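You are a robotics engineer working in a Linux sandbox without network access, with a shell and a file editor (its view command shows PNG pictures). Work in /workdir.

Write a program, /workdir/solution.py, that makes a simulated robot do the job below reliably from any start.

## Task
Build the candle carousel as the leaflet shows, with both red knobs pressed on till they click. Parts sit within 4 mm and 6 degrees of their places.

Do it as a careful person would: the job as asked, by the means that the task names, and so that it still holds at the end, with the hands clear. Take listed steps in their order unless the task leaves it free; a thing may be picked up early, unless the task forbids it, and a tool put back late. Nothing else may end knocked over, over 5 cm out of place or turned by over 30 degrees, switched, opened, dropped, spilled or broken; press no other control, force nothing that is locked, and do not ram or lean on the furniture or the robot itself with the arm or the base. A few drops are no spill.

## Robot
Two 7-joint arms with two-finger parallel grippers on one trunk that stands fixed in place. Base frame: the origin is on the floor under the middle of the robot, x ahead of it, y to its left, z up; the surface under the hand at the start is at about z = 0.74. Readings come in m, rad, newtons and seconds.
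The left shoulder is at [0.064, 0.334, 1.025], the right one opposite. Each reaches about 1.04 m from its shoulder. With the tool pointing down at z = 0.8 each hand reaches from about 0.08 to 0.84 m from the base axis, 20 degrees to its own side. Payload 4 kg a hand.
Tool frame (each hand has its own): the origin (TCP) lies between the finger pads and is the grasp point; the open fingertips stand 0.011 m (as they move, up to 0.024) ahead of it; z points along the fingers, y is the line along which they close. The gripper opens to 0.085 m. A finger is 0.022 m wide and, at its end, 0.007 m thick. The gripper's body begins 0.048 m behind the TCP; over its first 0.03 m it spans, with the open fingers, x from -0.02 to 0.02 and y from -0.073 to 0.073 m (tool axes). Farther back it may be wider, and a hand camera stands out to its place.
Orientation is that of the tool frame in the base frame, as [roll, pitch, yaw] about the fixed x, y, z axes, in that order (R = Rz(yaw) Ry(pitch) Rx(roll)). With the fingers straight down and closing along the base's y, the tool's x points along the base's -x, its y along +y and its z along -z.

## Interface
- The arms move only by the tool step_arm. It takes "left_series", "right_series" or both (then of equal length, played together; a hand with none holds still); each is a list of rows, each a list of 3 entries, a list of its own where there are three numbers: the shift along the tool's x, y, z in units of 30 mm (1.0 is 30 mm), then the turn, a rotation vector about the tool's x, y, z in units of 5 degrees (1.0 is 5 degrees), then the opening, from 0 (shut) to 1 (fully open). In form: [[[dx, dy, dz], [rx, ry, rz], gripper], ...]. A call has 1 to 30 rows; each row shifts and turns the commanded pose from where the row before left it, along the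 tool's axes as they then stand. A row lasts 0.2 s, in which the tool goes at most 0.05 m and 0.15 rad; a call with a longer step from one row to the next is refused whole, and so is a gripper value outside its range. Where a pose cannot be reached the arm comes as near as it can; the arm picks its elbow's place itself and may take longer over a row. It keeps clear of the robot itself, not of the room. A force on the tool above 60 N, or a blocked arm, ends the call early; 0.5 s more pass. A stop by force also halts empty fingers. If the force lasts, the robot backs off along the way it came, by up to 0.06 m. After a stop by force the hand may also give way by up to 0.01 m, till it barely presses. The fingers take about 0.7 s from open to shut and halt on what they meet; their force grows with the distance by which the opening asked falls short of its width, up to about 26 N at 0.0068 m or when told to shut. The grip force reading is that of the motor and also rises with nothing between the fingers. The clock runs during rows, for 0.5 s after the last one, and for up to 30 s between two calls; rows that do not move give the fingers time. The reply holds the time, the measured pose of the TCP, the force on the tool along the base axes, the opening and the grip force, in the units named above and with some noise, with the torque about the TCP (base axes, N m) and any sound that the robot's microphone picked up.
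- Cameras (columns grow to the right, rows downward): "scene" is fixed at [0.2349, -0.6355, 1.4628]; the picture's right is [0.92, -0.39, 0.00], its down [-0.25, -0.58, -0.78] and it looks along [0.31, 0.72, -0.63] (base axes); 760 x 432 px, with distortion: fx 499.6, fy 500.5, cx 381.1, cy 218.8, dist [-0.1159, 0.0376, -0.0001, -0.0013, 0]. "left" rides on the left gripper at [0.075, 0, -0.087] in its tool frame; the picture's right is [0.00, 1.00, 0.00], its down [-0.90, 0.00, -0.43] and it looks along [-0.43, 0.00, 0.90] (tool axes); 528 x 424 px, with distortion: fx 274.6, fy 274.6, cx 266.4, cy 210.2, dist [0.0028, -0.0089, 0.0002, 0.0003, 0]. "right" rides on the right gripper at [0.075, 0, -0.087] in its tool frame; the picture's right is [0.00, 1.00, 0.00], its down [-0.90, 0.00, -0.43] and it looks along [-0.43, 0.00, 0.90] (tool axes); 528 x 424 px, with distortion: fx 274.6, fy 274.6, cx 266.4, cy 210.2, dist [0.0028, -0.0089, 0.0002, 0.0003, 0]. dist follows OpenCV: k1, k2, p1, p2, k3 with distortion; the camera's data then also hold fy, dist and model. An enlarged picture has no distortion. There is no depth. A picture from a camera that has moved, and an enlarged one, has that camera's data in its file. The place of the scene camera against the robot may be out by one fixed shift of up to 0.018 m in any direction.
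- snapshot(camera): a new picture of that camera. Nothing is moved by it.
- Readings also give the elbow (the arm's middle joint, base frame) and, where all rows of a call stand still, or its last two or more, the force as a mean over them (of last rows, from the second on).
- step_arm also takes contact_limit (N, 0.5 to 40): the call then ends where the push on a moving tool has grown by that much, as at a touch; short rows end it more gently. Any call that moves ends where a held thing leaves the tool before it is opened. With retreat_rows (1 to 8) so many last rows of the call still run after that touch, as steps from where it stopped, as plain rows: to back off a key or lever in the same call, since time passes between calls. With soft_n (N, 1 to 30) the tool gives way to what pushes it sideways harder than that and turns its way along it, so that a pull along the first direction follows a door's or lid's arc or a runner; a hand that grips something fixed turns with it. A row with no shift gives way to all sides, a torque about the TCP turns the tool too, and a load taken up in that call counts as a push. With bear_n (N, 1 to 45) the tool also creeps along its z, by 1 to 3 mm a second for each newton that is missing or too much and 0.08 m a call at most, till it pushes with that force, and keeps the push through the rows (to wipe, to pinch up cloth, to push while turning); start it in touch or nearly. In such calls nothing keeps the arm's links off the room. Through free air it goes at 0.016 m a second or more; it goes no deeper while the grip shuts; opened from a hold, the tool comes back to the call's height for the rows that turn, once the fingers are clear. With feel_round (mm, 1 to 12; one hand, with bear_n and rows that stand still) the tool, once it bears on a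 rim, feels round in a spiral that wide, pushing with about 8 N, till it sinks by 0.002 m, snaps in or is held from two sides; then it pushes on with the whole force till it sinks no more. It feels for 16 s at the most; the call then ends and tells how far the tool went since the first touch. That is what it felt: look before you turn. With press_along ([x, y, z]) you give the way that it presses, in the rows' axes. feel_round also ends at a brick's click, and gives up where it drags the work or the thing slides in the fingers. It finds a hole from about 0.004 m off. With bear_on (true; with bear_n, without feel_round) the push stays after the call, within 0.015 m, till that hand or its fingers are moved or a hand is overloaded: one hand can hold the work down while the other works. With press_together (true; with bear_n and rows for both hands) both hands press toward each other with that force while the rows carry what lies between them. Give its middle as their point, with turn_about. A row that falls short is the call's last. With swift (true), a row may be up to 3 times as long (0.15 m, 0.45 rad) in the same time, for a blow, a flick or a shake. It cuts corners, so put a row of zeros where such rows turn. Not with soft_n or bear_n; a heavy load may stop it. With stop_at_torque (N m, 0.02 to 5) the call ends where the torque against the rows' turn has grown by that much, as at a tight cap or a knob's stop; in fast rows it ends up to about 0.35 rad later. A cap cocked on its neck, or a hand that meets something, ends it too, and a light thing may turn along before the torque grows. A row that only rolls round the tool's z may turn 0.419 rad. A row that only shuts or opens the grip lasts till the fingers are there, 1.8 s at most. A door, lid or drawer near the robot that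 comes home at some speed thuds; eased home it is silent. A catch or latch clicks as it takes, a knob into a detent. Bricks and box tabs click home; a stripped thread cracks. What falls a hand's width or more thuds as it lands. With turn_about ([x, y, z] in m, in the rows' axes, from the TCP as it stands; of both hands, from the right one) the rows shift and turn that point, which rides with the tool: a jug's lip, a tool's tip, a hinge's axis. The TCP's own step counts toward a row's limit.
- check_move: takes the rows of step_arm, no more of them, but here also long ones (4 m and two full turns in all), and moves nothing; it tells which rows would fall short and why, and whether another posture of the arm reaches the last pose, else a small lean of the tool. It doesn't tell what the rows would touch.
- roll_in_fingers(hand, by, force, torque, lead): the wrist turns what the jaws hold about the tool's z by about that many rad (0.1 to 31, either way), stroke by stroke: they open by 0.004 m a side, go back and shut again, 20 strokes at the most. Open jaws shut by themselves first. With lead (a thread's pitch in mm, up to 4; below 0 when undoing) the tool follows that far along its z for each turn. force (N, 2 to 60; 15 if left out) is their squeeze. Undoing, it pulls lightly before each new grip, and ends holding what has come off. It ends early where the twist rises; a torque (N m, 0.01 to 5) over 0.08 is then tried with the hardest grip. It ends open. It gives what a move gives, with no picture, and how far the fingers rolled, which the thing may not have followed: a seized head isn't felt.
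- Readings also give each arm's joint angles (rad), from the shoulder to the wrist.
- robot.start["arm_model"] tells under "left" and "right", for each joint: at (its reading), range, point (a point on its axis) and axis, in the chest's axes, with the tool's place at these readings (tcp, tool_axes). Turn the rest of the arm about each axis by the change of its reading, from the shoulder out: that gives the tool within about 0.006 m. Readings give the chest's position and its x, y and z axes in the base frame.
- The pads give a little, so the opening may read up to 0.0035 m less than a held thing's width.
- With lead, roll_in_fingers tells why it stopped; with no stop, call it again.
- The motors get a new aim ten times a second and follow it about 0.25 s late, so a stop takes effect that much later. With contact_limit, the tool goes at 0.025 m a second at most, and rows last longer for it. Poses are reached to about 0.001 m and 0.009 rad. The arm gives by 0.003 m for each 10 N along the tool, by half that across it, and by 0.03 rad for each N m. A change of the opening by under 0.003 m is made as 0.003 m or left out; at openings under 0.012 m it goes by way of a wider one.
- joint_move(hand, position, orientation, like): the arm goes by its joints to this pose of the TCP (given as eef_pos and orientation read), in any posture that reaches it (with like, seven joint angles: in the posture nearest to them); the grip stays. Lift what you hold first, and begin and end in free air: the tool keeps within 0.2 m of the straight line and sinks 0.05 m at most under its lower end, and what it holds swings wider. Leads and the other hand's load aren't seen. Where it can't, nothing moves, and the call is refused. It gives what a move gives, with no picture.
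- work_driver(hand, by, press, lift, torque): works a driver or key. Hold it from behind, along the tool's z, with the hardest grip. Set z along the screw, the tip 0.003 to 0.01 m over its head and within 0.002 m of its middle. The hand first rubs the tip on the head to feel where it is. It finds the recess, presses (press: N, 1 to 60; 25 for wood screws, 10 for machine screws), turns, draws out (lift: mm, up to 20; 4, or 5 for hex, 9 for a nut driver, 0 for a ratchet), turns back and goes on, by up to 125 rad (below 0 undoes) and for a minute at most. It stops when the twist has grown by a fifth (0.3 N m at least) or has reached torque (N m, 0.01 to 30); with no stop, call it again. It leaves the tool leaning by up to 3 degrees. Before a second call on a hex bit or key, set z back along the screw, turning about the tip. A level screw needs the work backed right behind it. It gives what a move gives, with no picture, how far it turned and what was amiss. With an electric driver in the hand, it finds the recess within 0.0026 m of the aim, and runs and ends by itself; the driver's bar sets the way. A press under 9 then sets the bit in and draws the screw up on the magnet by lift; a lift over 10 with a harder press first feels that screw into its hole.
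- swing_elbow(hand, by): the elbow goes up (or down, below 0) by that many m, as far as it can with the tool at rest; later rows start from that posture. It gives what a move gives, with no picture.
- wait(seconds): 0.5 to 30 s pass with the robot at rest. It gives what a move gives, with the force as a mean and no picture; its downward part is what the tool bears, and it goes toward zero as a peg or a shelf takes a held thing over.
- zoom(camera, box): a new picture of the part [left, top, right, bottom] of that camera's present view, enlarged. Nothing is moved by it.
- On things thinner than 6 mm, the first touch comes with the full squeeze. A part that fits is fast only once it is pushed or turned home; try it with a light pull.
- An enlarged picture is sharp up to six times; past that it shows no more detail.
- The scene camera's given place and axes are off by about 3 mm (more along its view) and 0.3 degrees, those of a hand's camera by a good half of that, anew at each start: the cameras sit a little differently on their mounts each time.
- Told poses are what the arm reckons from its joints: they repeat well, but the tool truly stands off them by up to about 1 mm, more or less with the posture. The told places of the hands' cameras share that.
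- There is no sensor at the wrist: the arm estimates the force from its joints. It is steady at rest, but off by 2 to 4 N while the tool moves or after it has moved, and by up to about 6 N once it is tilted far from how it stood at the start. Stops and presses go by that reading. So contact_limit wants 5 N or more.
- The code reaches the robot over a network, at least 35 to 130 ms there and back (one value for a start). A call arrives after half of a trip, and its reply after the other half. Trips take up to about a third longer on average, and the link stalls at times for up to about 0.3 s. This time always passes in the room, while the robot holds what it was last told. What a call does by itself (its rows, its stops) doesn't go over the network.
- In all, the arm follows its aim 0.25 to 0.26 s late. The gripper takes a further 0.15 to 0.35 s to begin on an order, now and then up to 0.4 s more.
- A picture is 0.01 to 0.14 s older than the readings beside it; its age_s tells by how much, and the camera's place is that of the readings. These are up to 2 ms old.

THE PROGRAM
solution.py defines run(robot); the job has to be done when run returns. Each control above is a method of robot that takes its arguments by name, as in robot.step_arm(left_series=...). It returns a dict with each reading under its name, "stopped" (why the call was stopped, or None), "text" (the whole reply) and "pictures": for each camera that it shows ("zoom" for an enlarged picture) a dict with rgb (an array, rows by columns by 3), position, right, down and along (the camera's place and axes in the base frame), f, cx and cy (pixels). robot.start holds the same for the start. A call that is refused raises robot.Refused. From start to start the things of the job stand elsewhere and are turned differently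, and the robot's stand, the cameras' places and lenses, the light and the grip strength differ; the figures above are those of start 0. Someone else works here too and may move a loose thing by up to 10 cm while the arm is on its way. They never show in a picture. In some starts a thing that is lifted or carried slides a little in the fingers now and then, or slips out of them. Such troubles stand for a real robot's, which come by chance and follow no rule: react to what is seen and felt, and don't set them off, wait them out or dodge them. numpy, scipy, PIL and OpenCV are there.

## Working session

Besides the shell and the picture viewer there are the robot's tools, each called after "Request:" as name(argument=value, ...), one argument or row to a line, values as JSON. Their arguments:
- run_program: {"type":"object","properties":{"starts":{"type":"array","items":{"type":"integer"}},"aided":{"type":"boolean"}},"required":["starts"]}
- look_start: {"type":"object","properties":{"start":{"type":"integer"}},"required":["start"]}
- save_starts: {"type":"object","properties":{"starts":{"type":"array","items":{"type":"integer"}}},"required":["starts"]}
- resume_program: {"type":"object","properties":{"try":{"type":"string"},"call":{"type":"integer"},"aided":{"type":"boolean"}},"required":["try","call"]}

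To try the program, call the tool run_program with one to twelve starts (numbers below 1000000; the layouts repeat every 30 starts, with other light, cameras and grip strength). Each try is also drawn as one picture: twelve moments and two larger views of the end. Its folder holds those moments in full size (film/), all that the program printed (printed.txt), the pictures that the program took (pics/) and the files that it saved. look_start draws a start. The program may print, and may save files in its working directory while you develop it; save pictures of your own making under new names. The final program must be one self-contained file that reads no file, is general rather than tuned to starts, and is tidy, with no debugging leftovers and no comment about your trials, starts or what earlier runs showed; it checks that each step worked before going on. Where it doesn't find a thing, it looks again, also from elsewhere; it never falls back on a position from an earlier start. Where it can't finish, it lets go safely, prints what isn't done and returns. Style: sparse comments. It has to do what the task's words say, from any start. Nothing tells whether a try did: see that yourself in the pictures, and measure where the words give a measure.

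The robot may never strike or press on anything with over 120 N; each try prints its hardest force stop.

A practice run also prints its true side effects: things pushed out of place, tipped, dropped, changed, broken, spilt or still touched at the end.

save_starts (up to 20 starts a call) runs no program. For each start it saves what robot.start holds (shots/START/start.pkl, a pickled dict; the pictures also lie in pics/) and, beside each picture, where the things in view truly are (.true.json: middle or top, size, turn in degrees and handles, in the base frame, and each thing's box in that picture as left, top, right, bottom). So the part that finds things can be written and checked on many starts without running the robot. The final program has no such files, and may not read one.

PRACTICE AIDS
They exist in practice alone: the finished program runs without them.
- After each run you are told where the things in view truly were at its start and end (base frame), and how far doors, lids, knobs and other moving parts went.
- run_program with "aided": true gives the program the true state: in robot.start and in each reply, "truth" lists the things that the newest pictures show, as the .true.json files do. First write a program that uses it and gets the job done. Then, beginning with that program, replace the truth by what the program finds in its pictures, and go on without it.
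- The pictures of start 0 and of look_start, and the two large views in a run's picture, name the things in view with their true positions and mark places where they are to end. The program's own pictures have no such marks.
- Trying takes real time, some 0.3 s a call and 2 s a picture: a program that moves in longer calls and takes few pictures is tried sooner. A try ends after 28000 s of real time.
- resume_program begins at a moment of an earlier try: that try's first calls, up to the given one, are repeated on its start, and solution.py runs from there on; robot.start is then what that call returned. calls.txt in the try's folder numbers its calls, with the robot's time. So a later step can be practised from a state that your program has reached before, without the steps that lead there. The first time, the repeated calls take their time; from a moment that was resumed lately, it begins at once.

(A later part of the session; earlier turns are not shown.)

```bash
cd /workdir && cat src/e_find.py src/f_plan.py
```

```text
# ---------------------------------------------------------------- finding the parts

ROUND = (TREE, SNOWMAN, TEALIGHT, PILLAR, KNOB)
FLAT, SEATED = (5, 5, 0.001, 0.001, 0.001, 3), (0.7, 0.7, 0.7, 0.3, 0.3, 2)
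LEANING, ASKEW = (5, 5, 4, 2, 2, 5), (3, 3, 3, 7, 7, 5)
FALLEN, TUMBLED = (5, 5, 1.5, 4, 4, 6), (4, 4, 4, 8, 8, 8)
LYING = {TURNTABLE: 107, TREE: 103, SNOWMAN: 90, TEALIGHT: 90, PILLAR: 90, KNOB: 90}
BLOCK_HOLES = {TURNTABLE: (-0.06, 0.06), PILLAR: (-0.09, -0.03, 0.03, 0.09)}
SURE = 0.27
SURE_FROM_AFAR = {SNOWMAN: 0.35, TEALIGHT: 0.4, BLOCK: 0.36}


def resting(shape, lean, azimuth):
    """A pose of the shape over the origin in which it touches the table."""
    R = rot_z(azimuth) @ rot_y(lean)
    return frame((TABLE - (shape.edges[:, :3] @ R[2]).min()) * UP, R)


def surest(*findings):
    return max(findings, key=lambda finding: finding[1])


def rests(shape):
    """The poses in which a shape may be laid out."""
    def ring(lean, count, span=360):
        return [resting(shape, lean * DEG, a * DEG) for a in np.arange(count) * span / count]
    if shape in (BRIDGE, BLOCK):
        return ring(0, 30, 180)
    if shape is TURNTABLE:
        return ring(0, 1) + ring(21, 8) + [frame((TABLE - 0.02) * UP)]
    return ring(0, 8, 45) if shape is FAN else ring(0, 1)


def unclaimed(view, things):
    """Which pixels show none of the things. Those that others can lie on claim only the pixels of their own hue."""
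    free, hue = np.ones(view.rgb.shape[:2], bool), np.float32(view.logs[..., 0])
    for thing in things:
        uv, size = view.project(thing.points)
        shown = ((uv > -20) & (uv < np.array(free.shape[::-1]) + 20)).all(1)
        mask = np.zeros(free.shape, np.uint8)
        for centre, radius in zip(np.rint(uv[shown]).astype(int).tolist(), np.ceil(3.5 * MM / size[shown]).tolist()):
            cv2.circle(mask, centre, int(radius), 1, -1)
        if thing.shape in (BASE, BLOCK, TURNTABLE) and mask.any():
            mask &= abs(hue - np.median(hue[mask > 0])) < 0.17
        free &= mask == 0
    return free


def outline_score(things, views, others, spread):
    scores = [np.zeros(1)]
    for view in views:
        P, normal = view.edges_of(things, others)
        if len(P):
            offset, merit = view.match(P, normal, spread)
            scores.append(merit * np.exp(-0.5 * (offset / spread) ** 2))
    return np.concatenate(scores).mean()


def best_spin(things, views, others, period, step):
    """The turn about the first thing's axis that lays the group's holes and outline best on those in the views."""
    tries = [motion(things[0].pose, a * np.eye(6)[5]) for a in np.arange(0, period, step)]
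    return max(tries, key=lambda D: outline_score([thing.moved(D) for thing in things], views, others, 2 * MM))


def with_spindle(turntable, views):
    """The turntable leant about its disc till its spindle lies on a thin rod in the views."""
    def rod_score(root, top):
        P = root[..., None, :] + (top - root)[:, None] * np.linspace(0.15, 0.97, 16)[:, None]
        total, count = 0, 8
        for view in views:
            side = 6 * MM * unit(np.cross((top - root)[:, None], view.camera[:3, 3] - P))
            left, middle, right = (view.sample(view.logs, P + k * side) for k in (-1, 0, 1))
            contrast = np.minimum(*(abs(middle - flank).sum(-1) for flank in (left, right)))
            shown = view.sample(view.clear, P)
            total, count = total + (shown * contrast / (contrast + 0.3)).sum(1), count + shown.sum(1)
        return total / count

    root, axis, length = turntable.at(DISC_TOP), turntable.pose[:3, 2], SPINDLE_TOP - DISC_TOP
    square = np.mgrid[-1:1:65j, -1:1:65j, 0:1].reshape(3, -1).T
    tops = root + length * unit(UP + 0.65 * square) @ swing(UP, UP if axis[2] > 0.5 else axis).T
    top = tops[rod_score(root, tops).argmax()]
    R = swing(axis, top - root)
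    return Thing(TURNTABLE, turned(turntable.pose, R, root))


def with_nose(snowman, view, others):
    """The snowman turned till its nose, which points along its -y, lies on the orange in a view from above."""
    spins = np.arange(0, 360, 2) * DEG
    P = apply(snowman.pose, [[r * MM * level(a - math.pi / 2) + NOSE * UP for r in (11, 11.5, 12, 12.5)] for a in spins])
    orange = view.sample(view.colours[..., ORANGE], P).mean(1) * view.sees(P[:, -1], others)
    if orange.max() < 0.2:
        raise Trouble("the snowman's nose is not seen")
    off = wrap(spins - spins[orange.argmax()])
    spin = spins[orange.argmax()] + np.average(off, weights=orange * (abs(off) < 20 * DEG))
    return Thing(SNOWMAN, snowman.pose @ frame(R=rot_z(spin)))


def unspun(found, before):
    """A fitted thing without the spin that a round outline cannot show."""
    if found.shape in ROUND:
        R = before.pose[:3, :3]
        return Thing(found.shape, frame(found.pose[:3, 3], swing(R[:, 2], found.pose[:3, 2]) @ R))
    return found


def settle(thing, views, others, give=None):
    """Fits a loose thing, leaving it the freedom that its way of resting allows."""
    upright = thing.pose[2, 2] > 0.9999 and thing.shape is not TURNTABLE
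    give = give or (FLAT if upright else LEANING if thing.pose[2, 2] > 0.7 else FALLEN)
    D, support = align([thing], views, give, frame(thing.middle), others)
    return unspun(thing.moved(D), thing), support


def recheck(thing, views, others, give=None, enough=0.65):
    """Fits a thing as it should rest, or askew where that is clearly better."""
    found, support = settle(thing, views, others, give)
    if support < enough and thing.pose[2, 3] > TABLE + 3 * MM:
        askew, more = settle(thing, views, others, ASKEW)
        if more > support + 0.06:
            return askew, more
    return found, support


def with_lean(knob, views, others):
    """The knob, which looks much alike from all sides: upright, unless the views show the dark hole in its underside."""
    middle = settle(knob, views, others, TUMBLED)[0].middle
    turns = np.array([rot_z(a * DEG) @ rot_y(lean * DEG) for lean in range(60, 181, 6) for a in range(0, 360, 6)])
    hole, rim = (middle + (r * Shape.spokes(0, 1) - KNOB.middle * UP) @ turns.transpose(0, 2, 1) for r in (3.5 * MM, 7 * MM))
    total, count = np.zeros(len(turns)), 0.5
    for view in views:
        seen = np.maximum(turns[:, :, 2] @ unit(middle - view.camera[:3, 3]) - 0.2, 0) * view.sees(hole.mean(1), others)
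        inner, outer = (view.sample(view.rgb[..., 0], P) for P in (hole, rim))
        total += seen * np.maximum(1 - inner.mean(1) / (np.percentile(outer, 25, axis=1) + 1), -0.3)
        count += seen
    darkness = total / count
    R, give = (turns[darkness.argmax()], ASKEW) if darkness.max() > 0.1 else (np.eye(3), (3, 3, 3, 0.001, 0.001, 3))
    return recheck(Thing(KNOB, frame(middle - KNOB.middle * R[:, 2], R)), views, others, give)[0]


def apart(a, b):
    return norm(a.middle - b.middle)


def coincides(thing, others):
    return any(other.shape is thing.shape and apart(thing, other) < 0.012 for other in others)


def oriented(thing, views, others):
    """A thing found by its colour, turned the way that its finer features show."""
    if thing.shape is TURNTABLE:
        thing = with_spindle(thing, views)
        return thing.moved(best_spin([thing], views, others, math.pi, 12 * DEG))
    if thing.shape is BASE:
        thing = settle(thing, views, others)[0]
        return thing.moved(best_spin([thing], views, others, 2 * math.pi, 5 * DEG))
    if thing.shape is BRIDGE and thing.pose[2, 2] < 0:
        return Thing(BRIDGE, thing.pose @ frame(BRIDGE_TOP * UP, rot_y(math.pi)))
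    return thing


class Search:
    """Looks for a shape on the table, which lies between two corners, among other things whose places are known."""

    def __init__(self, shape, views, others, corners, ruled_out):
        self.shape, self.views, self.others, self.corners, self.ruled_out = shape, views, others, corners, ruled_out
        self.free = [unclaimed(view, others) for view in views]

    def on_table(self, P, inset=0.0):
        return ((P[..., :2] - inset > self.corners[0]) & (P[..., :2] + inset < self.corners[1])).all(-1)

    def likeness(self, poses):
        """For each pose, how well the colours on and around the shape agree with the views."""
        shape = self.shape
        skin = shape.skin[np.random.default_rng(0).permutation(len(shape.skin))[:260]]
        turns, colour = poses[:, :3, :3].transpose(0, 2, 1), skin[:, 6].astype(int)
        sums = np.zeros((2, 2, len(poses)))
        for view, free in zip(self.views, self.free):
            near = (view.sample(view.clear, poses[:, :3] @ [0, 0, shape.middle, 1]) > 0) | (len(poses) == 1)
            P, N = skin[:, :3] @ turns[near] + poses[near, None, :3, 3], skin[:, 3:6] @ turns[near]
            facing = (N * unit(view.camera[:3, 3] - P)).sum(-1)
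            for side, Q, weight in ((0, P, (colour != ANY) * np.maximum(facing - 0.2, 0)),
                                    (1, P + 5 * MM * N, 1.0 * (abs(facing) < 0.45))):
                use = weight.any(0)
                v, u = view.pixels(Q[:, use])
                value = 1 - view.colours[v, u, shape.colour] if side else view.colours[v, u, colour[use]]
                weight = weight[:, use] * view.clear[v, u]
                value = np.where(free[v, u], value, 0.5 * value + 0.35 * side)
                sums[side][:, near] += [(weight * value).sum(1), weight.sum(1)]
        on, around = (sums[:, 0] + [[0], [1]]) / (sums[:, 1] + 2)
        return on * (0.6 + 0.4 * around)

    def votes(self, colours, P, masks, doubt):
        """For each point, the share of the views in which it shows one of the colours within the mask."""
        tinted = sum(view.sample(view.clear * mask * np.float32(view.colours[..., colours]).max(-1), P)
                     for view, mask in zip(self.views, masks))
        return tinted / (sum(view.sample(view.clear, P) for view in self.views) + doubt)

    def likeliest(self, candidates, give=None):
        """Fits the best of the (score, pose) candidates; returns the surest of them and how sure it is (0 to 1)."""
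        best, tried = (None, 0.0), []
        for score, T in sorted(candidates, key=lambda candidate: -candidate[0]):
            thing = Thing(self.shape, T)
            if score < max(best[1], SURE) or (best[1] > 0.6 and not give) or len(tried) == 12:
                break
            if not any(apart(thing, other) < 0.015 and angle(T[:3, 2], other.pose[:3, 2]) < 0.2 for other in tried):
                tried.append(thing)
                found, support = settle(oriented(thing, self.views, self.others), self.views, self.others, give)
                sure = support * self.likeness(found.pose[None])[0] * self.on_table(found.middle)
                if sure > best[1] and not coincides(found, self.others + self.ruled_out):
                    best = found, sure
        return best

    def grid(self, step, centre, reach):
        low, high = np.maximum(self.corners[0] + 0.015, centre[:2] - reach), np.minimum(self.corners[1], centre[:2] + reach)
        return np.mgrid[low[0]:high[0]:step, low[1]:high[1]:step, 0:1].T[0]

    def laid_out(self, centre=UP, reach=math.inf):
        """The likeliest place of the shape as it is laid out, and how sure that is."""
        shape, seeds = self.shape, {}
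        grid = self.grid(7 * MM if shape in (BASE, BLOCK) else 4 * MM, centre, reach).reshape(-1, 3)
        candidates = [(1.0, frame(apply(block.pose, [x, 0, BLOCK_TOP - SOCKET])))
                      for block in self.others if block.shape is BLOCK for x in BLOCK_HOLES.get(shape, ())]
        for T in rests(shape):
            core = apply(T, shape.middle * UP)
            height = round(core[2], 3)
            if height not in seeds:
                seeds[height] = grid[self.votes(shape.colours, grid + height * UP, self.free, 0.3) > 0.3]
            poses = np.tile(T, (len(seeds[height]), 1, 1))
            poses[:, :2, 3] += (seeds[height] - core)[:, :2]
            scores = self.likeness(poses)
            for _ in range(min(10, len(poses))):
                T = poses[scores.argmax()]
                candidates.append((scores.max(), T))
                scores[np.linalg.norm(poses[:, :3, 3] - T[:3, 3], axis=1) < 0.015] = 0
        return self.likeliest(candidates)

    def tumble(self, seeds, weight):
        """Scores and poses, turned any way, in which the shape covers some of the seeds and matches the colours."""
        shape, random = self.shape, np.random.default_rng(0)
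        skin = random.choice(shape.skin[shape.skin[:, 6] == shape.colour, :3], 1500)
        turns = Rotation.from_quat(random.normal(size=(1500, 4)))
        middles = random.choice(seeds, 1500, p=weight / weight.sum()) + turns.apply(shape.middle * UP - skin)
        for scale in (1, 0.7, 0.5, 0.35, 0.25, 0.15, 0.1):
            poses = np.tile(np.eye(4), (len(middles), 1, 1))
            poses[:, :3, :3], poses[:, :3, 3] = turns.as_matrix(), middles - turns.apply(shape.middle * UP)
            sunk = TABLE - poses[:, 2, 3] - (poses[:, 2, :3] @ shape.edges[::7, :3].T).min(1)
            scores = self.likeness(poses) * expit((6 * MM - sunk) / (2 * MM))
            order = np.argsort(-scores)
            # The best pose of each direction is kept, so that a good one is not crowded out by its mirror image.
            best = order[np.sort(np.unique((poses[order, :3, 2] * 1.3).round(), axis=0, return_index=True)[1])[:12]]
            parents, spread = np.tile(best, 40), scale * (np.arange(40 * len(best)) >= len(best))[:, None]
            middles = middles[parents] + 9 * MM * spread * random.normal(size=(len(parents), 3))
            turns = Rotation.from_rotvec(20 * DEG * spread * random.normal(size=(len(parents), 3))) * turns[parents]
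        return list(zip(scores[best], poses[best]))

    def fallen(self, centre, reach, rounds):
        """The likeliest place of the shape if it may have fallen any way, also onto other things, and how sure that is."""
        seeds = self.grid(6 * MM, centre, reach)[:, :, None] + np.outer(TABLE + np.arange(6, 180, 6) * MM, UP)
        nearest = cKDTree(np.vstack([other.points for other in self.others])).query(seeds, distance_upper_bound=0.025)[0]
        propped = (nearest < 1) | (seeds[..., 2] < TABLE + 0.035)
        masks = [free & self.on_table(view.ground, 0.012) for view, free in zip(self.views, self.free)]
        weight = propped * self.votes([self.shape.colour], seeds, masks, 1.0) ** 3 + 1e-9
        for thing in (other for other in self.ruled_out if other.shape is self.shape):
            weight[np.linalg.norm(seeds - thing.middle, axis=-1) < 0.03] = 1e-9
        best = None, 0.0
        for _ in range(rounds):
            spot = seeds.reshape(-1, 3)[uniform_filter(weight, 3).argmax()]
            near = np.linalg.norm(seeds - spot, axis=-1) < 0.02 + self.shape.middle
            best = surest(best, self.likeliest(self.tumble(seeds[near], weight[near])[:6], TUMBLED))
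            weight[near] = 1e-9
            if best[1] > 0.5:
                break
        return best

    def anyhow(self, lead=None):
        """The likeliest place of the shape in any pose, all over the table or close to a lead."""
        if lead is None:
            laid, tumbled = self.laid_out(), self.fallen(UP, math.inf, 4)
        else:
            reversed_lead = lead.pose @ turned(np.eye(4), rot_y(math.pi), self.shape.middle * UP)
            laid = self.laid_out(lead.middle, 0.06)
            tumbled = surest(self.likeliest([(1.0, lead.pose), (1.0, reversed_lead)], TUMBLED), self.fallen(lead.middle, 0.06, 2))
        return tumbled if tumbled[1] > laid[1] + 0.05 else laid


# ---------------------------------------------------------------- planning

class Grip:
    """How a part is held and seated, in mm: where the pads touch, how low they may reach, how wide it is there,
    how far it goes into its seat, how far above the seat it is let go and how far the jaws aim inside its width."""

    def __init__(self, height, floor, width, entry, drop=0.0, period=15, squeeze=85.0):
        self.height, self.floor, self.width = height * MM, floor * MM, width * MM
        self.entry, self.drop, self.squeeze = entry * MM, drop * MM, squeeze * MM
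        self.spins = np.arange(0, 360, period) * DEG


GRIPS = {TURNTABLE: Grip(168, 148, 6, 13), SNOWMAN: Grip(19, 9.5, 27, 6.5, 0.5, 360), TREE: Grip(27, 18, 24, 6.5, 0.5),
         TEALIGHT: Grip(12, 5.5, 38, 6, 2, squeeze=3.5), PILLAR: Grip(127, 113, 19, 13), BRIDGE: Grip(5, 1.2, 22, 51, 0.5, 180),
         KNOB: Grip(10, 2.5, 22, 10, 2), FAN: Grip(40, 32.5, 17.8, 17, 0, 45), BLOCK: Grip(12, 3, 60, 0)}
AZIMUTHS = np.arange(0, 360, 15) * DEG
HANDLES = {BRIDGE: (-0.04, 0.04), BLOCK: (-0.09, -0.045, 0, 0.045, 0.09)}
# Heights and widths (mm) at which a fallen part can be pinched.
PINCHES = {TURNTABLE: [(75, 6), (120, 6)], SNOWMAN: [(19, 27), (40, 21)], TREE: [(27, 24), (13, 29)], TEALIGHT: [(9, 37.5)],
           PILLAR: [(19, 19), (74, 16), (127, 19)], KNOB: [(10, 22)]}
Hold = namedtuple("Hold", "pose width opening cost")
Move = namedtuple("Move", "cost arm hold goal")


def has_fallen(part):
    return part.shape in PINCHES and part.pose[2, 2] < (0.7 if part.shape is TURNTABLE else 0.9)


def is_down(part):
    """Whether a part has fallen over and can be stood up on the table."""
    return has_fallen(part) and part.shape not in (TURNTABLE, PILLAR)


def headroom(height, opening, rise):
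    """How far the fingertips may pass a point at a height above a floor; rise: the upward share of the tool's axes."""
    return (height - 1.2 * MM - 11 * MM * abs(rise[0]) - (opening / 2 + 7 * MM) * abs(rise[1])) / -rise[2]


def holds(part):
    """The holds, with tool poses in the part's frame, by which it can be picked up as it rests and then be seated."""
    grip, up = GRIPS[part.shape], part.pose[2, :3]
    opening = max(grip.width + 13 * MM, 28 * MM)
    if part.shape in HANDLES:
        places = [(a, x) for a in (0, math.pi) for x in HANDLES[part.shape]]
    else:
        places = [(a + (heading(up) if up[2] < 0.999 else 0), 0) for a in AZIMUTHS]
    for tilt in np.array([-45, -35, -25, -15, 0, 15, 25, 35, 45]) * DEG:
        shift = np.clip(10 * math.sin(tilt), -5, 5) * MM
        seated = (grip.height - grip.floor - 11 * MM * abs(math.sin(tilt)) + shift * math.sin(tilt)) / math.cos(tilt)
        for azimuth, x in places:
            R, contact = pointing(azimuth, tilt), np.array([x, 0, grip.height])
            rise = up @ R
            if rise[2] < -0.6 and abs(rise[1]) < 0.6:
                depth = min(headroom(apply(part.pose, contact)[2] - TABLE - shift * rise[0], opening, rise), seated, 18 * MM)
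                if depth > 2 * MM:
                    yield Hold(frame(contact - R @ [shift, 0, fingertip(grip.width) - depth], R), grip.width, opening, 0.0)


def pinches(part):
    """The holds on a fallen part: across its axis at several heights, or end to end."""
    up, floor, length = part.pose[2, :3], max(TABLE, part.points[:, 2].min()), part.shape.edges[:, 2].max()
    ways = [(height * MM, width * MM, pointing(0, tilt * DEG), shift * MM, 0.0) for height, width in PINCHES[part.shape]
            for tilt in range(-180, 180, 15) for shift in (-4, 0, 4)]
    if length < 0.07:
        ways += [(length / 2, length, pointing(0, math.pi / 2) @ rot_z(side * math.pi / 2), 0, 0.5) for side in (-1, 1)]
    for height, width, axes, shift, cost in ways:
        for R in (rot_z(heading(up) + azimuth) @ axes for azimuth in AZIMUTHS):
            rise, opening = up @ R, width + 9 * MM
            if rise[2] < -0.6 and abs(rise[1]) < 0.52:
                most = min(headroom(part.at(height)[2] - floor - shift * rise[0], opening, rise), 12 * MM)
                for depth in [most] * int(most > 2 * MM) + [3 * MM] * int(most > 5 * MM):
                    yield Hold(frame(height * UP - R @ [shift, 0, fingertip(width) - depth], R), width, opening,
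                               cost + abs(rise[1]) + 0.1 * abs(shift) / MM + 2 * MM / depth)


def attitudes(part, righted):
    """Ways to set a part down: much as it rests now or, if righted, a step nearer to upright."""
    shape, up = part.shape, part.pose[2, :3]
    if shape is PILLAR or (has_fallen(part) and up[2] < (-0.5 if righted else 0.7)):
        rolls = math.pi - heading(up) + (AZIMUTHS[::2] if up[2] < -0.8 else np.zeros(1))
        turns = [rot_y(LYING[shape] * DEG) @ rot_z(roll) for roll in rolls]
    elif shape is TURNTABLE:
        turns = [part.pose[:3, :3]]
    else:
        return [rot_z(a - math.pi / 2) for a in (AZIMUTHS if righted else GRIPS[shape].spins)]
    return [rot_z(a) @ R for a in AZIMUTHS[::2] for R in turns]


def standing(shape, R, spot):
    """The pose of a shape that touches the table, turned by R, with its middle over a spot."""
    x, y = (spot - R[:, 2] * shape.middle)[:2]
    return frame([x, y, TABLE - (shape.edges[:, :3] @ R[2]).min()], R)


def backed(T, distance):
    """A tool pose drawn back upward, within the plane between the fingers."""
    return shifted(T, distance * unit(UP - T[2, 1] * T[:3, 1]))


class Room:
    """What a hand and its load must keep clear of: the things, the table, the leaflets, the wall and the idle hand."""

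    def __init__(self, things, wall):
        ridge = np.linspace([LEAFLETS_X, -0.7, LEAFLETS_TOP], [LEAFLETS_X, 0.9, LEAFLETS_TOP], 160)
        self.points, self.wall = np.vstack([ridge] + [thing.points for thing in things]), wall
        self.tree = cKDTree(self.points)
        self.costs = {}

    def bounds(self, arm, P):
        x, y, z = P.T
        idle = np.maximum.reduce([x - 0.57, y * SIDE[arm.name] + 0.36, 0.98 - z])
        return np.minimum.reduce([z - TABLE, np.maximum(LEAFLETS_X - x, z - LEAFLETS_TOP), self.wall - y, idle])

    @staticmethod
    def above_table(T, opening):
        return (hand_boxes(opening) * T[2, :3]).min(1).sum(1).min() + T[2, 3] > TABLE + 0.8 * MM

    def clearance(self, arm, T, opening):
        """The least distance of the fingers and of the rest of the hand from anything."""
        boxes = hand_boxes(opening)
        P = apply(inverse(T), self.points)
        P = P[(abs(P - [0.02, 0, -0.15]) < [0.115, 0.11, 0.21]).all(1)]
        d = self.bounds(arm, apply(T, box_corners(boxes))).reshape(-1, 8).min(1)
        if len(P):
            d = np.minimum(d, box_distance(boxes, P).min(1))
        return d[:6].min(), d[6:].min()

    def crowding(self, arm, T, opening):
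        """The cost of coming down to a pose; infinite where the hand would touch something."""
        key = arm.name, opening, (T.round(4) + 0.0).tobytes()
        if key not in self.costs:
            cost = 0.0
            for height, least in ((0, 0.8 * MM), (0.02, 2 * MM), (0.05, 3 * MM), (0.09, 3 * MM), (0.2, 3 * MM)):
                fingers, body = self.clearance(arm, backed(T, height), opening)
                if fingers < least or body < 5 * MM:
                    cost = math.inf
                    break
                cost = max(cost, max(0, 1 - body / 0.03) ** 2 + (max(0, 1 - fingers / 0.01) ** 2 if height else 0))
            self.costs[key] = cost
        return self.costs[key]

    def leeway(self, arm, T, load):
        least = min(self.clearance(arm, T, arm.opening if load is None else arm.width))
        if load is not None:
            P = apply(T, load)
            least = min(least, self.bounds(arm, P).min(), self.tree.query(P, distance_upper_bound=0.03)[0].min())
        return least

    def route(self, arm, goal, lowest, load=None):
        """Legs that lead up, across and down to the goal; load: points of what is held, in the tool frame."""
        start = arm.commanded
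        ends = (start[:2, 3], min(2 * MM, self.leeway(arm, start, load) - MM)), (goal[:2, 3], MM)

        def passable(path):
            return all(arm.slack(T)[0] > 0.03 and self.leeway(arm, T, load) >
                       min(14 * MM, *(margin + 0.4 * norm(T[:2, 3] - end) for end, margin in ends)) for T in path)
        for height in np.arange(lowest, max(lowest, 1.12) + MM, 0.02):
            up, down = ([T] + [arm.within_reach(backed(T, share * max(0, height - T[2, 3]))) for share in (0.5, 1)]
                        for T in (start, goal))
            if passable(path_through(up, 0.02, 0.1) + path_through(down, 0.02, 0.1)):
                direct = arm.sweep(up[-1], down[-1])
                for detour in (0, 0.07, 0.14):
                    bulge = detour * np.sin(np.linspace(0, math.pi, len(direct) + 1)[1:])
                    across = [shifted(T, [-out, 0, 0]) for T, out in zip(direct, bulge)]
                    if passable(across):
                        return up[1:], across, down[1::-1]
        raise Trouble(f"the {arm.name} hand finds no free way")


def strain(arm, T):
    """The cost of working at a pose near the arm's limits, and the wrist's roll there."""
    slack, roll = arm.slack(T)
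    if slack > 0.12:
        slack = min(slack, arm.slack(backed(T, 0.07))[0])
    return (max(0, 1.4 - 3 * slack) ** 2 if slack > 0.12 else math.inf), roll


def cheapest(options, complaint):
    """The rest of the option whose first entry, its cost, is least."""
    cost, *rest = min(options, key=lambda option: option[0], default=(math.inf,))
    if cost == math.inf:
        raise Trouble(complaint)
    return rest


def plan(arms, part, goals, room, ways=None, tolls=0.0, tried=()):
    """The easiest way to take a part to one of the goal poses with a single grasp, or None.

    tolls: a cost for each goal; tried: moves that have failed and are better not repeated."""
    options, efforts, tolls = [], {}, tolls + np.zeros(len(goals))
    for hold in (pinches if has_fallen(part) else holds)(part) if ways is None else ways:
        for arm in arms:
            effort, roll = strain(arm, part.pose @ hold.pose)
            if effort < math.inf and room.above_table(part.pose @ hold.pose, hold.opening):
                effort += sum(0.7 for move in tried if arm is move.arm and gap(hold.pose, move.hold.pose)[1] < 0.5)
                for index, T in enumerate(np.array(goals) @ hold.pose):
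                    key = arm.name, (T.round(4) + 0.0).tobytes()
                    if key not in efforts:
                        efforts[key] = strain(arm, T) if room.above_table(T, hold.opening) else (math.inf, 0)
                    if efforts[key][0] < math.inf:
                        lean = (math.acos(min(1, -T[2, 2])) / (40 * DEG)) ** 2 + 0.7 * (T[2, 0] > 0.2)
                        cost = hold.cost + 0.4 * lean + effort + efforts[key][0] + 0.08 * abs(efforts[key][1] - roll)
                        options.append(Move(cost + tolls[index], arm, hold, index))
    best = Move(math.inf, None, None, None)
    for cost, arm, hold, index in sorted(options, key=lambda move: move.cost):
        for pose in (part.pose, goals[index]):
            if cost < best.cost:
                cost += room.crowding(arm, pose @ hold.pose, hold.opening)
        if cost < best.cost:
            best = Move(cost, arm, hold, index)
    return best if best.arm else None
```

```bash
cd /workdir && cat src/g_place.py src/h_handle.py
```

```text
# ---------------------------------------------------------------- the workplace

KIT = (FAN, BLOCK, TURNTABLE, PILLAR, PILLAR, BRIDGE, TEALIGHT, TEALIGHT, SNOWMAN, TREE, KNOB, KNOB)
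TABLE_FRONT, TABLE_WIDTH, CRUISE = 0.385, 1.2, 1.0
FLOOR, UNSEEN = Thing(Shape("table", 0), np.eye(4)), frame([0, 0, -1])


def surround(point, radius):
    return point + radius * np.vstack([np.eye(3), -np.eye(3)])


class Workplace:
    """Knows where the things are, keeps that up to date and moves the hands among them."""

    def __init__(self, robot):
        self.robot = robot
        self.arms = [Arm(robot, name) for name in SIDE]
        self.loose, self.built, self.fast, self.ruled_out = [], [], [], []
        self.turntable, self.edge = None, 0.62

    @property
    def base(self):
        return self.built[0]

    def others(self, *things):
        return [thing for thing in self.built + self.loose if thing not in things]

    def parts(self, shape):
        return [thing for thing in self.loose if thing.shape is shape]

    def riders(self):
        """The turntable and what stands on it."""
        disc = self.turntable.at(DISC_TOP)
        return [self.turntable] + [thing for thing in self.others(self.turntable)
                                   if norm(thing.middle - disc) < 0.055 and thing.middle[2] > disc[2]]

    def room(self, *without):
        return Room(self.others(*without), self.edge - 0.025)

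    @staticmethod
    def parking(arm):
        return frame([0.43, 0.46 * SIDE[arm.name], 1.03], pointing(math.pi, 0))

    def ready(self):
        """Brings the elbows up and the hands to their parking places."""
        for arm in self.arms:
            high = frame([max(arm.pose[0, 3], 0.48), arm.pose[1, 3], 1.04], arm.pose[:3, :3])
            arm.glide([high] + [arm.rolled(high, -arm.joints[6] * share) for share in (0.25, 0.5)])
            arm.raise_elbow()
            arm.glide(arm.sweep(arm.commanded, self.parking(arm)))

    def park(self, arm):
        if max(gap(arm.commanded, self.parking(arm))) > 0.03:
            self.straighten(arm)
            self.drive(arm, self.parking(arm))

    def straighten(self, arm):
        """Restores a posture that has gone astray, high above the table."""
        if arm.astray():
            T = frame([0.45, 0.33 * SIDE[arm.name], 1.08], pointing(math.pi, 0))
            with suppress(Trouble):
                self.drive(arm, T)
            if arm.pose[2, 3] > 1.04:
                arm.take_posture(T)

    def drive(self, arm, goal, part=None):
        load = None if part is None else apply(inverse(arm.pose), part.points[::3])
        legs = self.room(part).route(arm, goal, CRUISE if part is None else arm.commanded[2, 3], load)
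        for leg, tolerance in zip(legs, ([0.03, 0.2], [0.015, 0.1], [0.006, 0.05])):
            if any(max(gap(arm.commanded, T)) > MM for T in leg):
                arm.move(leg, step=0.04 if part is None else 0.03)
            if (np.array(gap(arm.pose, leg[-1])) > tolerance).any():
                raise Trouble(f"the {arm.name} hand falls short of its place")

    def travel(self, arm, goal, part=None):
        self.park(self.arms[1 - self.arms.index(arm)])
        if part is None:
            self.straighten(arm)
        self.drive(arm, goal, part)

    def overview(self, x=0.53, tilt=-10 * DEG, places=(0.42, 0.14)):
        views = []
        for arm in sorted(self.arms, key=lambda a: -gap(a.commanded, self.parking(a))[0]):
            arm.opening = FULL_OPENING
            for y in places:
                self.travel(arm, arm.within_reach(frame([x, y * SIDE[arm.name], 1.07], pointing(math.pi, tilt))))
                views += [arm.tile((left, 0), (left + 0.625, 0.625)) for left in (0, 0.375)]
        return views

    def read_table(self, views):
        """Takes the table's colour in each camera and finds its left edge, where the wall stands."""
        grid = np.mgrid[0.42:0.75:0.01, -0.33:0.9:0.005, TABLE:1].transpose(1, 2, 3, 0)[:, :, 0]
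        inner = grid[grid[..., 1] < 0.55]
        for arm in self.arms:
            tones = [view.sample(view.logs, inner[view.sees(inner)]) for view in views if view.arm is arm]
            arm.table_colour = np.median(np.vstack(tones), axis=0)
        shown = sum(view.sample(view.clear, grid).sum(0) for view in views)
        bare = sum(view.sample(view.clear * view.colours[..., BARE], grid).sum(0) for view in views)
        self.edge = max(0.6, grid[0, bare > 0.5 * shown + 1, 1].max(initial=0))

    def search(self, shape, views, others):
        corners = np.array([[TABLE_FRONT, self.edge - TABLE_WIDTH], [LEAFLETS_X - 0.01, self.edge]])
        return Search(shape, views, others, corners, self.ruled_out)

    def spot(self, shape, views, others, *near):
        found, sure = self.search(shape, views, others).laid_out(*near)
        return found if sure > SURE_FROM_AFAR.get(shape, SURE) else None

    def hunt(self, shape, views, others):
        """Follows a few leads to a part that may have fallen, and checks each from close by."""
        for _ in range(3):
            lead = self.search(shape, views, others).anyhow()[0]
            if lead is None:
                break
            found, sure = self.search(shape, views + self.circle(lead), others).anyhow(lead)
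            if sure > SURE:
                return found
            self.ruled_out.append(lead)
        return None

    def first_survey(self):
        views = self.overview()
        self.read_table(views)
        base = self.spot(BASE, views, [])
        if base is None:
            views += self.overview(0.6, 0.0, (0.3, 0.0))
            base = self.spot(BASE, views, [])
        if base is None:
            raise Trouble("the base is not seen")
        self.built, self.loose = [base], []
        for arm in self.arms[::-1]:
            base.pose = calibrate(arm, self.circle(base, arm), base)
        self.loose = [Thing(shape, UNSEEN) for shape in KIT]
        self.turntable = self.parts(TURNTABLE)[0]
        self.find_loose(views, False)

    def circle(self, thing, arm=None):
        """Pictures of a thing from all round."""
        middle, views = thing.middle, []
        arm = arm or min(self.arms, key=lambda a: norm(a.shoulder - middle))
        arm.opening, ahead = FULL_OPENING, heading(middle - arm.shoulder)
        stations = [(180, -25, 0.33), (100, 5, 0.29), (40, 25, 0.34), (-40, 25, 0.34), (-100, 5, 0.29)]
        for azimuth, tilt, distance in [(180, 10, 0.29)] * (thing.shape is KNOB) + stations:
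            T = arm.viewpoint(middle, distance, ahead + SIDE[arm.name] * azimuth * DEG, tilt * DEG)
            with suppress(Trouble):
                self.travel(arm, arm.within_reach(shifted(T, max(0, CRUISE - T[2, 3]) * UP)))
                views.append(arm.picture(np.vstack([thing.points, surround(middle, 0.055)])))
        return views

    def survey(self):
        """Looks over the table and round the carousel, and finds again whatever has moved."""
        views = self.overview()
        if self.track(views, self.loose) < 0.4:
            base = self.spot(BASE, views, [])
            if base is None:
                raise Lost("the base is not seen")
            self.shift(self.built, base.pose @ inverse(self.base.pose))
        close = self.circle(self.base)
        self.track(close, self.loose)
        if self.turntable in self.built:
            riders = [thing for thing in self.riders() if thing in self.built]
            self.shift(riders, best_spin(riders, close, self.others(*riders), 2 * math.pi, 6 * DEG))
            self.read_spin(close)
        views += close
        self.find_loose(views, True)
        for part in self.built[1:]:
            if part not in self.fast and recheck(part, close, self.others(part), SEATED)[1] < 0.5:
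                found = self.hunt(part.shape, views, self.others(part))
                if found and apart(found, part) > 6 * MM:
                    part.pose = found.pose
                    self.loosen(part)

    def loosen(self, part):
        self.built.remove(part)
        self.loose.append(part)

    def find_loose(self, views, after_mishap):
        """Finds the loose things, taking further views from elsewhere while one is missing."""
        missing = []
        for thing in self.loose:
            found, support = recheck(thing, views, self.others(thing))
            if support > 0.65 and not coincides(found, self.others(thing)):
                thing.pose = found.pose
            else:
                missing.append(thing)
        for further in (None, (0.6, 0.0, (0.3, 0.0)), (0.45, -30 * DEG, (0.5, 0.25))):
            if further and any(thing.shape is not BLOCK for thing in missing):
                views += self.overview(*further)
            for thing in list(missing):
                find = self.hunt if (after_mishap or further) and thing.shape is not BLOCK else self.spot
                found = find(thing.shape, views, self.others(*missing))
                if found:
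                    thing.pose = found.pose
                    missing.remove(thing)
        for thing in missing:
            thing.pose = UNSEEN
        self.ruled_out = []

    @staticmethod
    def shift(things, D):
        for thing in things:
            thing.pose = D @ thing.pose

    def track(self, views, others):
        """Fits all that is built to the views; returns the share of its outline that they bear out."""
        self.shift(self.built, frame((TABLE - self.base.pose[2, 3]) * UP))
        fits = [fit(self.built, views, (3, 3, 1, 0.001, 0.001, 2), others=others, spread=2.5 * MM)]
        if fits[0][1] < 0.7:
            fits.append(align(self.built, views, (7, 7, 1, 0.001, 0.001, 4), self.base.pose, others))
        D, support = surest(*fits)
        if support > 0.4:
            self.shift(self.built, D)
        return support

    def read_spin(self, views):
        """Fits the turn of the seated turntable to the views; returns how well they bear it out."""
        riders = self.riders()
        D, support = fit(riders, views, (1, 1, 1, 0.001, 0.001, 8), others=self.others(*riders), spread=3 * MM)
        if support > 0.4:
            self.shift(riders, turned(np.eye(4), rot_z(heading(D[:3, 0])), self.turntable.at(0)))
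        return support

    def look_down(self, thing, point, height):
        """A picture of a thing from straight above one of its points."""
        room, options = self.room(), []
        for arm in self.arms:
            for R in (pointing(azimuth, tilt * DEG) for azimuth in AZIMUTHS[::2] for tilt in (-25, -10, 5)):
                T = frame(point + height * UP - R @ CAMERA_MOUNT[:3, 3], R)
                effort, roll = strain(arm, T)
                if effort < math.inf:
                    options.append((effort + room.crowding(arm, T, FULL_OPENING) + 0.05 * abs(roll - arm.joints[6])
                                    + gap(arm.commanded, T)[0], arm, T))
        arm, T = cheapest(options, f"the {thing.shape.name} cannot be seen from above")
        arm.opening = FULL_OPENING
        self.travel(arm, T)
        return self.confirm(arm, thing)

    def confirm(self, arm, thing, give=None):
        """Checks in a close picture that a thing is where it was thought to be, and corrects its pose."""
        view = arm.picture(np.vstack([thing.points, surround(thing.middle, 0.035)]))
        found, support = recheck(thing, [view], self.others(thing), give, 0.9 if give else 0.6)
        if support < 0.6 or coincides(found, self.others(thing)):
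            near = thing in self.loose and self.look_round(arm, thing)
            raise (Trouble if near else Lost)(f"the {thing.shape.name} is not where it was expected")
        thing.pose = found.pose
        return view

    def look_round(self, arm, thing):
        """Draws back and looks for a thing near the place where it was missed; returns whether it is found."""
        spot = np.append(thing.middle[:2], TABLE)
        T = arm.viewpoint(spot, 0.38, heading(-arm.commanded[:3, 0]), -10 * DEG)
        arm.opening = FULL_OPENING
        self.travel(arm, arm.within_reach(shifted(T, min(0, 1.08 - T[2, 3]) * UP)))
        view = arm.picture(surround(spot, 0.16))
        found = self.spot(thing.shape, [view], self.others(thing), spot, 0.12)
        thing.pose = found.pose if found else UNSEEN
        return found is not None


# ---------------------------------------------------------------- handling

TOUCH = 7
MISSES = np.array([[0, 0], [0, 0], [1.5, 0], [-1.5, 0], [0, 1.5], [0, -1.5]]) * MM


class Handler(Workplace):
    """Picks parts up and sets them down."""

    def __init__(self, robot):
        super().__init__(robot)
        self.tried, self.block_moved = [], False

    def above(self, part, T):
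        """A grasping pose drawn back till the fingers are clear of the part."""
        return backed(T, part.points[:, 2].max() - T[2, 3] + 0.042)

    def grasp(self, arm, part, hold):
        expected = part.pose @ hold.pose
        arm.grip, arm.opening = hold, hold.opening
        self.travel(arm, self.above(part, expected))
        if part in self.loose:
            self.confirm(arm, part)
        T = part.pose @ hold.pose
        if gap(T, expected)[0] > 5 * MM and self.room(part).crowding(arm, T, arm.opening) == math.inf:
            raise Trouble(f"the {part.shape.name} has moved")
        arm.move([self.above(part, T)])
        if arm.creep(backed(T, 6 * MM), TOUCH, 5 * MM) or arm.creep(T, TOUCH):
            if gap(arm.pose, T)[0] > 3 * MM:
                self.let_go(arm, part)
                raise Lost(f"something is in the way of the fingers at the {part.shape.name}")
            arm.move([backed(arm.pose, 1.2 * MM)])
        arm.jaws(max(0.0, hold.width - GRIPS[part.shape].squeeze))
        if not max(hold.width - 4.5 * MM, 3 * MM) < arm.width < hold.width + 3 * MM:
            self.let_go(arm, part)
            raise Lost(f"the fingers missed the {part.shape.name}")
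        contact = apply(inverse(arm.pose), part.at(hold.pose[2, 3]))
        part.pose = shifted(part.pose, -contact[1] * arm.pose[:3, 1])
        arm.held, arm.hold = part, inverse(arm.pose) @ part.pose

    def let_go(self, arm, part):
        arm.held = None
        arm.jaws(arm.grip.opening)
        arm.glide([backed(arm.commanded, 0.012)], step=0.01, rest=0)
        arm.glide([self.above(part, arm.commanded)], step=0.02)

    def measure(self, arm, carrier, seat):
        """Finds in one picture how the held part sits in the fingers and where its seat is."""
        part = arm.held
        view = arm.picture(np.vstack([part.points, surround(seat[:3, 3], 0.065)]))
        others = self.others(part)
        pads = frame(apply(arm.pose, [0, 0, fingertip(arm.width) - 8 * MM]), arm.pose[:3, :3])
        best = part, 0.0
        for slid in (None, (2, 0.5, 3, 0.5, 4, 2), (4, 0.5, 7, 0.5, 10, 3)):
            found = part.moved(guess([part], [view], slid, pads, others)) if slid else part
            for spread in (2.5 * MM, MM):
                D, support = fit([found], [view], (1.5, 0.7, 1.5, 0.5, 2, 1.5), pads, others, spread)
                found = found.moved(D)
            if support > best[1] + 0.05:
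                best = found, support
            if best[1] > 0.75:
                break
        if best[1] > 0.35:
            part.pose = unspun(best[0], part).pose
            arm.hold = inverse(arm.pose) @ part.pose
        if carrier in self.built and self.track([view], self.loose) < 0.4:
            raise Lost("the carousel is not where it was")
        if carrier.shape is TURNTABLE:
            riders = [thing for thing in self.riders() if thing is not part]
            self.shift(riders, fit(riders, [view], (0.5, 0.5, 0.7, 0.3, 0.3, 4), others=self.others(*riders))[0])

    def lower(self, arm, carrier, local, entry):
        """Brings the held part over its seat on the carrier and lowers it in."""
        part = arm.held
        grip = GRIPS[part.shape]

        def aim(height):
            return shifted(carrier.pose @ local @ inverse(arm.hold), height * UP)
        self.travel(arm, aim(entry + 0.022), part)
        self.measure(arm, carrier, carrier.pose @ local)
        for miss in MISSES:
            if arm.slack(aim(0))[0] < 0.03 or min(self.room(part).clearance(arm, aim(grip.drop + 2 * MM), arm.width)) < -MM:
                raise Trouble(f"the {part.shape.name} has slid too far in the fingers")
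            arm.move([aim(entry + 7 * MM)], step=0.02)
            self.measure(arm, carrier, carrier.pose @ local)
            forward = unit(arm.pose[:3, 0] * [1, 1, 0])
            aside = miss[0] * forward + miss[1] * np.cross(UP, forward)
            arm.move([shifted(aim(entry + 3 * MM), aside)])
            arm.creep(shifted(aim(grip.drop), aside), TOUCH, 1.5 * MM)
            if not arm.held:
                raise Lost(f"the {part.shape.name} has slipped out of the fingers")
            short = arm.pose[2, 3] - aim(grip.drop)[2, 3]
            if short < (0.5 * entry if part.shape in (KNOB, FAN) else max(2.5 * MM, 0.3 * min(entry, 0.013))) or not entry:
                return
            arm.move([shifted(arm.commanded, (entry + 4 * MM - short) * UP)], step=0.01)
        raise Trouble(f"the {part.shape.name} does not go into its place")

    def carry(self, part, move, carrier, local, entry):
        arm = move.arm
        self.tried.append(move)
        self.grasp(arm, part, move.hold)
        origin, arm.clicked = part.pose, False
        try:
            arm.move([backed(arm.commanded, 0.015)], step=0.01, rest=0)
            arm.move([shifted(arm.commanded, 0.02 * UP)], step=0.02)
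            self.lower(arm, carrier, local, entry)
        except Trouble:
            if arm.held:
                self.put_back(arm, origin)
            else:
                part.pose = UNSEEN
            raise
        part.pose = carrier.pose @ local
        self.let_go(arm, part)

    def put_back(self, arm, origin):
        """Returns the held part to where it came from or, failing that, sets it on whatever is below."""
        part, T = arm.held, origin @ inverse(arm.hold)
        try:
            self.travel(arm, backed(T, 0.03), part)
        except Trouble:
            T = shifted(arm.commanded, (TABLE - part.points[:, 2].min()) * UP)
        if arm.held:
            arm.creep(T, TOUCH)
            self.let_go(arm, part)

    def open_spots(self, part):
        """Places on the table with room for a part, the best first."""
        spots = np.mgrid[0.47:0.66:0.02, self.edge - TABLE_WIDTH + 0.12:self.edge - 0.12:0.02, TABLE:1].reshape(3, -1).T
        radius = np.linalg.norm(part.points - part.middle, axis=1).max()
        space = cKDTree(self.room(part).points[:, :2]).query(spots[:, :2])[0] - min(radius, 0.085)
        merit = np.minimum(space, 0.08) - 0.08 * np.linalg.norm(spots - part.middle, axis=1) - (space < 0.015)
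        for _ in range(10):
            if merit.max() > -0.5:
                spot = spots[merit.argmax()]
                merit[np.linalg.norm(spots - spot, axis=1) < 0.07] = -1
                yield spot

    def relay(self, part, righted=False, useful=lambda stood: True):
        """Sets a part down in the open, in a way that is useful. Returns whether it was done."""
        room, lift = self.room(part), GRIPS[part.shape].drop * UP
        for spot in self.open_spots(part):
            stands = [standing(part.shape, R, spot) for R in attitudes(part, righted)]
            while stands:
                move = plan(self.arms, part, [shifted(T, lift) for T in stands], room, tried=self.tried)
                if move is None:
                    break
                stand = stands[move.goal]
                if useful(Thing(part.shape, stand)):
                    self.carry(part, move, FLOOR, stand, 0.0)
                    self.tried = []
                    self.confirm(move.arm, part)
                    return True
                stands = [T for T in stands if angle(T[:3, 2], stand[:3, 2]) > 0.1]
        return False

    def takeable(self, part, room):
        return plan(self.arms, part, [part.pose], room)

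    def make_room(self, part):
        """Moves a neighbour that hems a part in. Returns whether it was done."""
        for other in sorted(self.loose, key=lambda thing: apart(thing, part))[1:4]:
            if other.shape not in (BLOCK, *BLOCK_HOLES) and self.takeable(part, self.room(part, other)):
                if self.relay(other, useful=lambda stood: apart(stood, part) > apart(other, part) + 0.05):
                    return True
        return not self.block_moved and self.slide_block(part)

    def slide_block(self, part):
        """Slides the block and what stands in it a few centimetres, to where it frees a part."""
        block = self.parts(BLOCK)[0]
        group = [block] + [thing for thing in self.loose if thing.shape in BLOCK_HOLES and thing.pose[2, 2] > 0.99
                           and (abs(apply(inverse(block.pose), thing.at(0))) < [0.11, 0.02, 0.02]).all()]
        rest, options = self.room(*group), []
        for step in (frame(0.04 * level(a)) for a in AZIMUTHS[::2]):
            swept = np.vstack([apply(between(np.eye(4), step, share), block.points) for share in (0.5, 1)])
            if rest.tree.query(swept)[0].min() > 6 * MM and swept[:, 0].max() < LEAFLETS_X - 0.015:
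                after = Room(self.others(part, *group) + [thing.moved(step) for thing in group], rest.wall)
                moves = self.takeable(part, after), plan(self.arms, block, [step @ block.pose], self.room(block))
                if all(moves):
                    options.append((moves[0].cost + moves[1].cost, step, moves[1]))
        if not options:
            return False
        _, step, move = min(options, key=lambda option: option[0])
        self.grasp(move.arm, block, move.hold)
        move.arm.held, self.block_moved = None, True
        move.arm.glide([step @ move.arm.commanded], step=0.005)
        self.shift(group, step)
        self.let_go(move.arm, block)
        self.confirm(move.arm, block)
        return True
```

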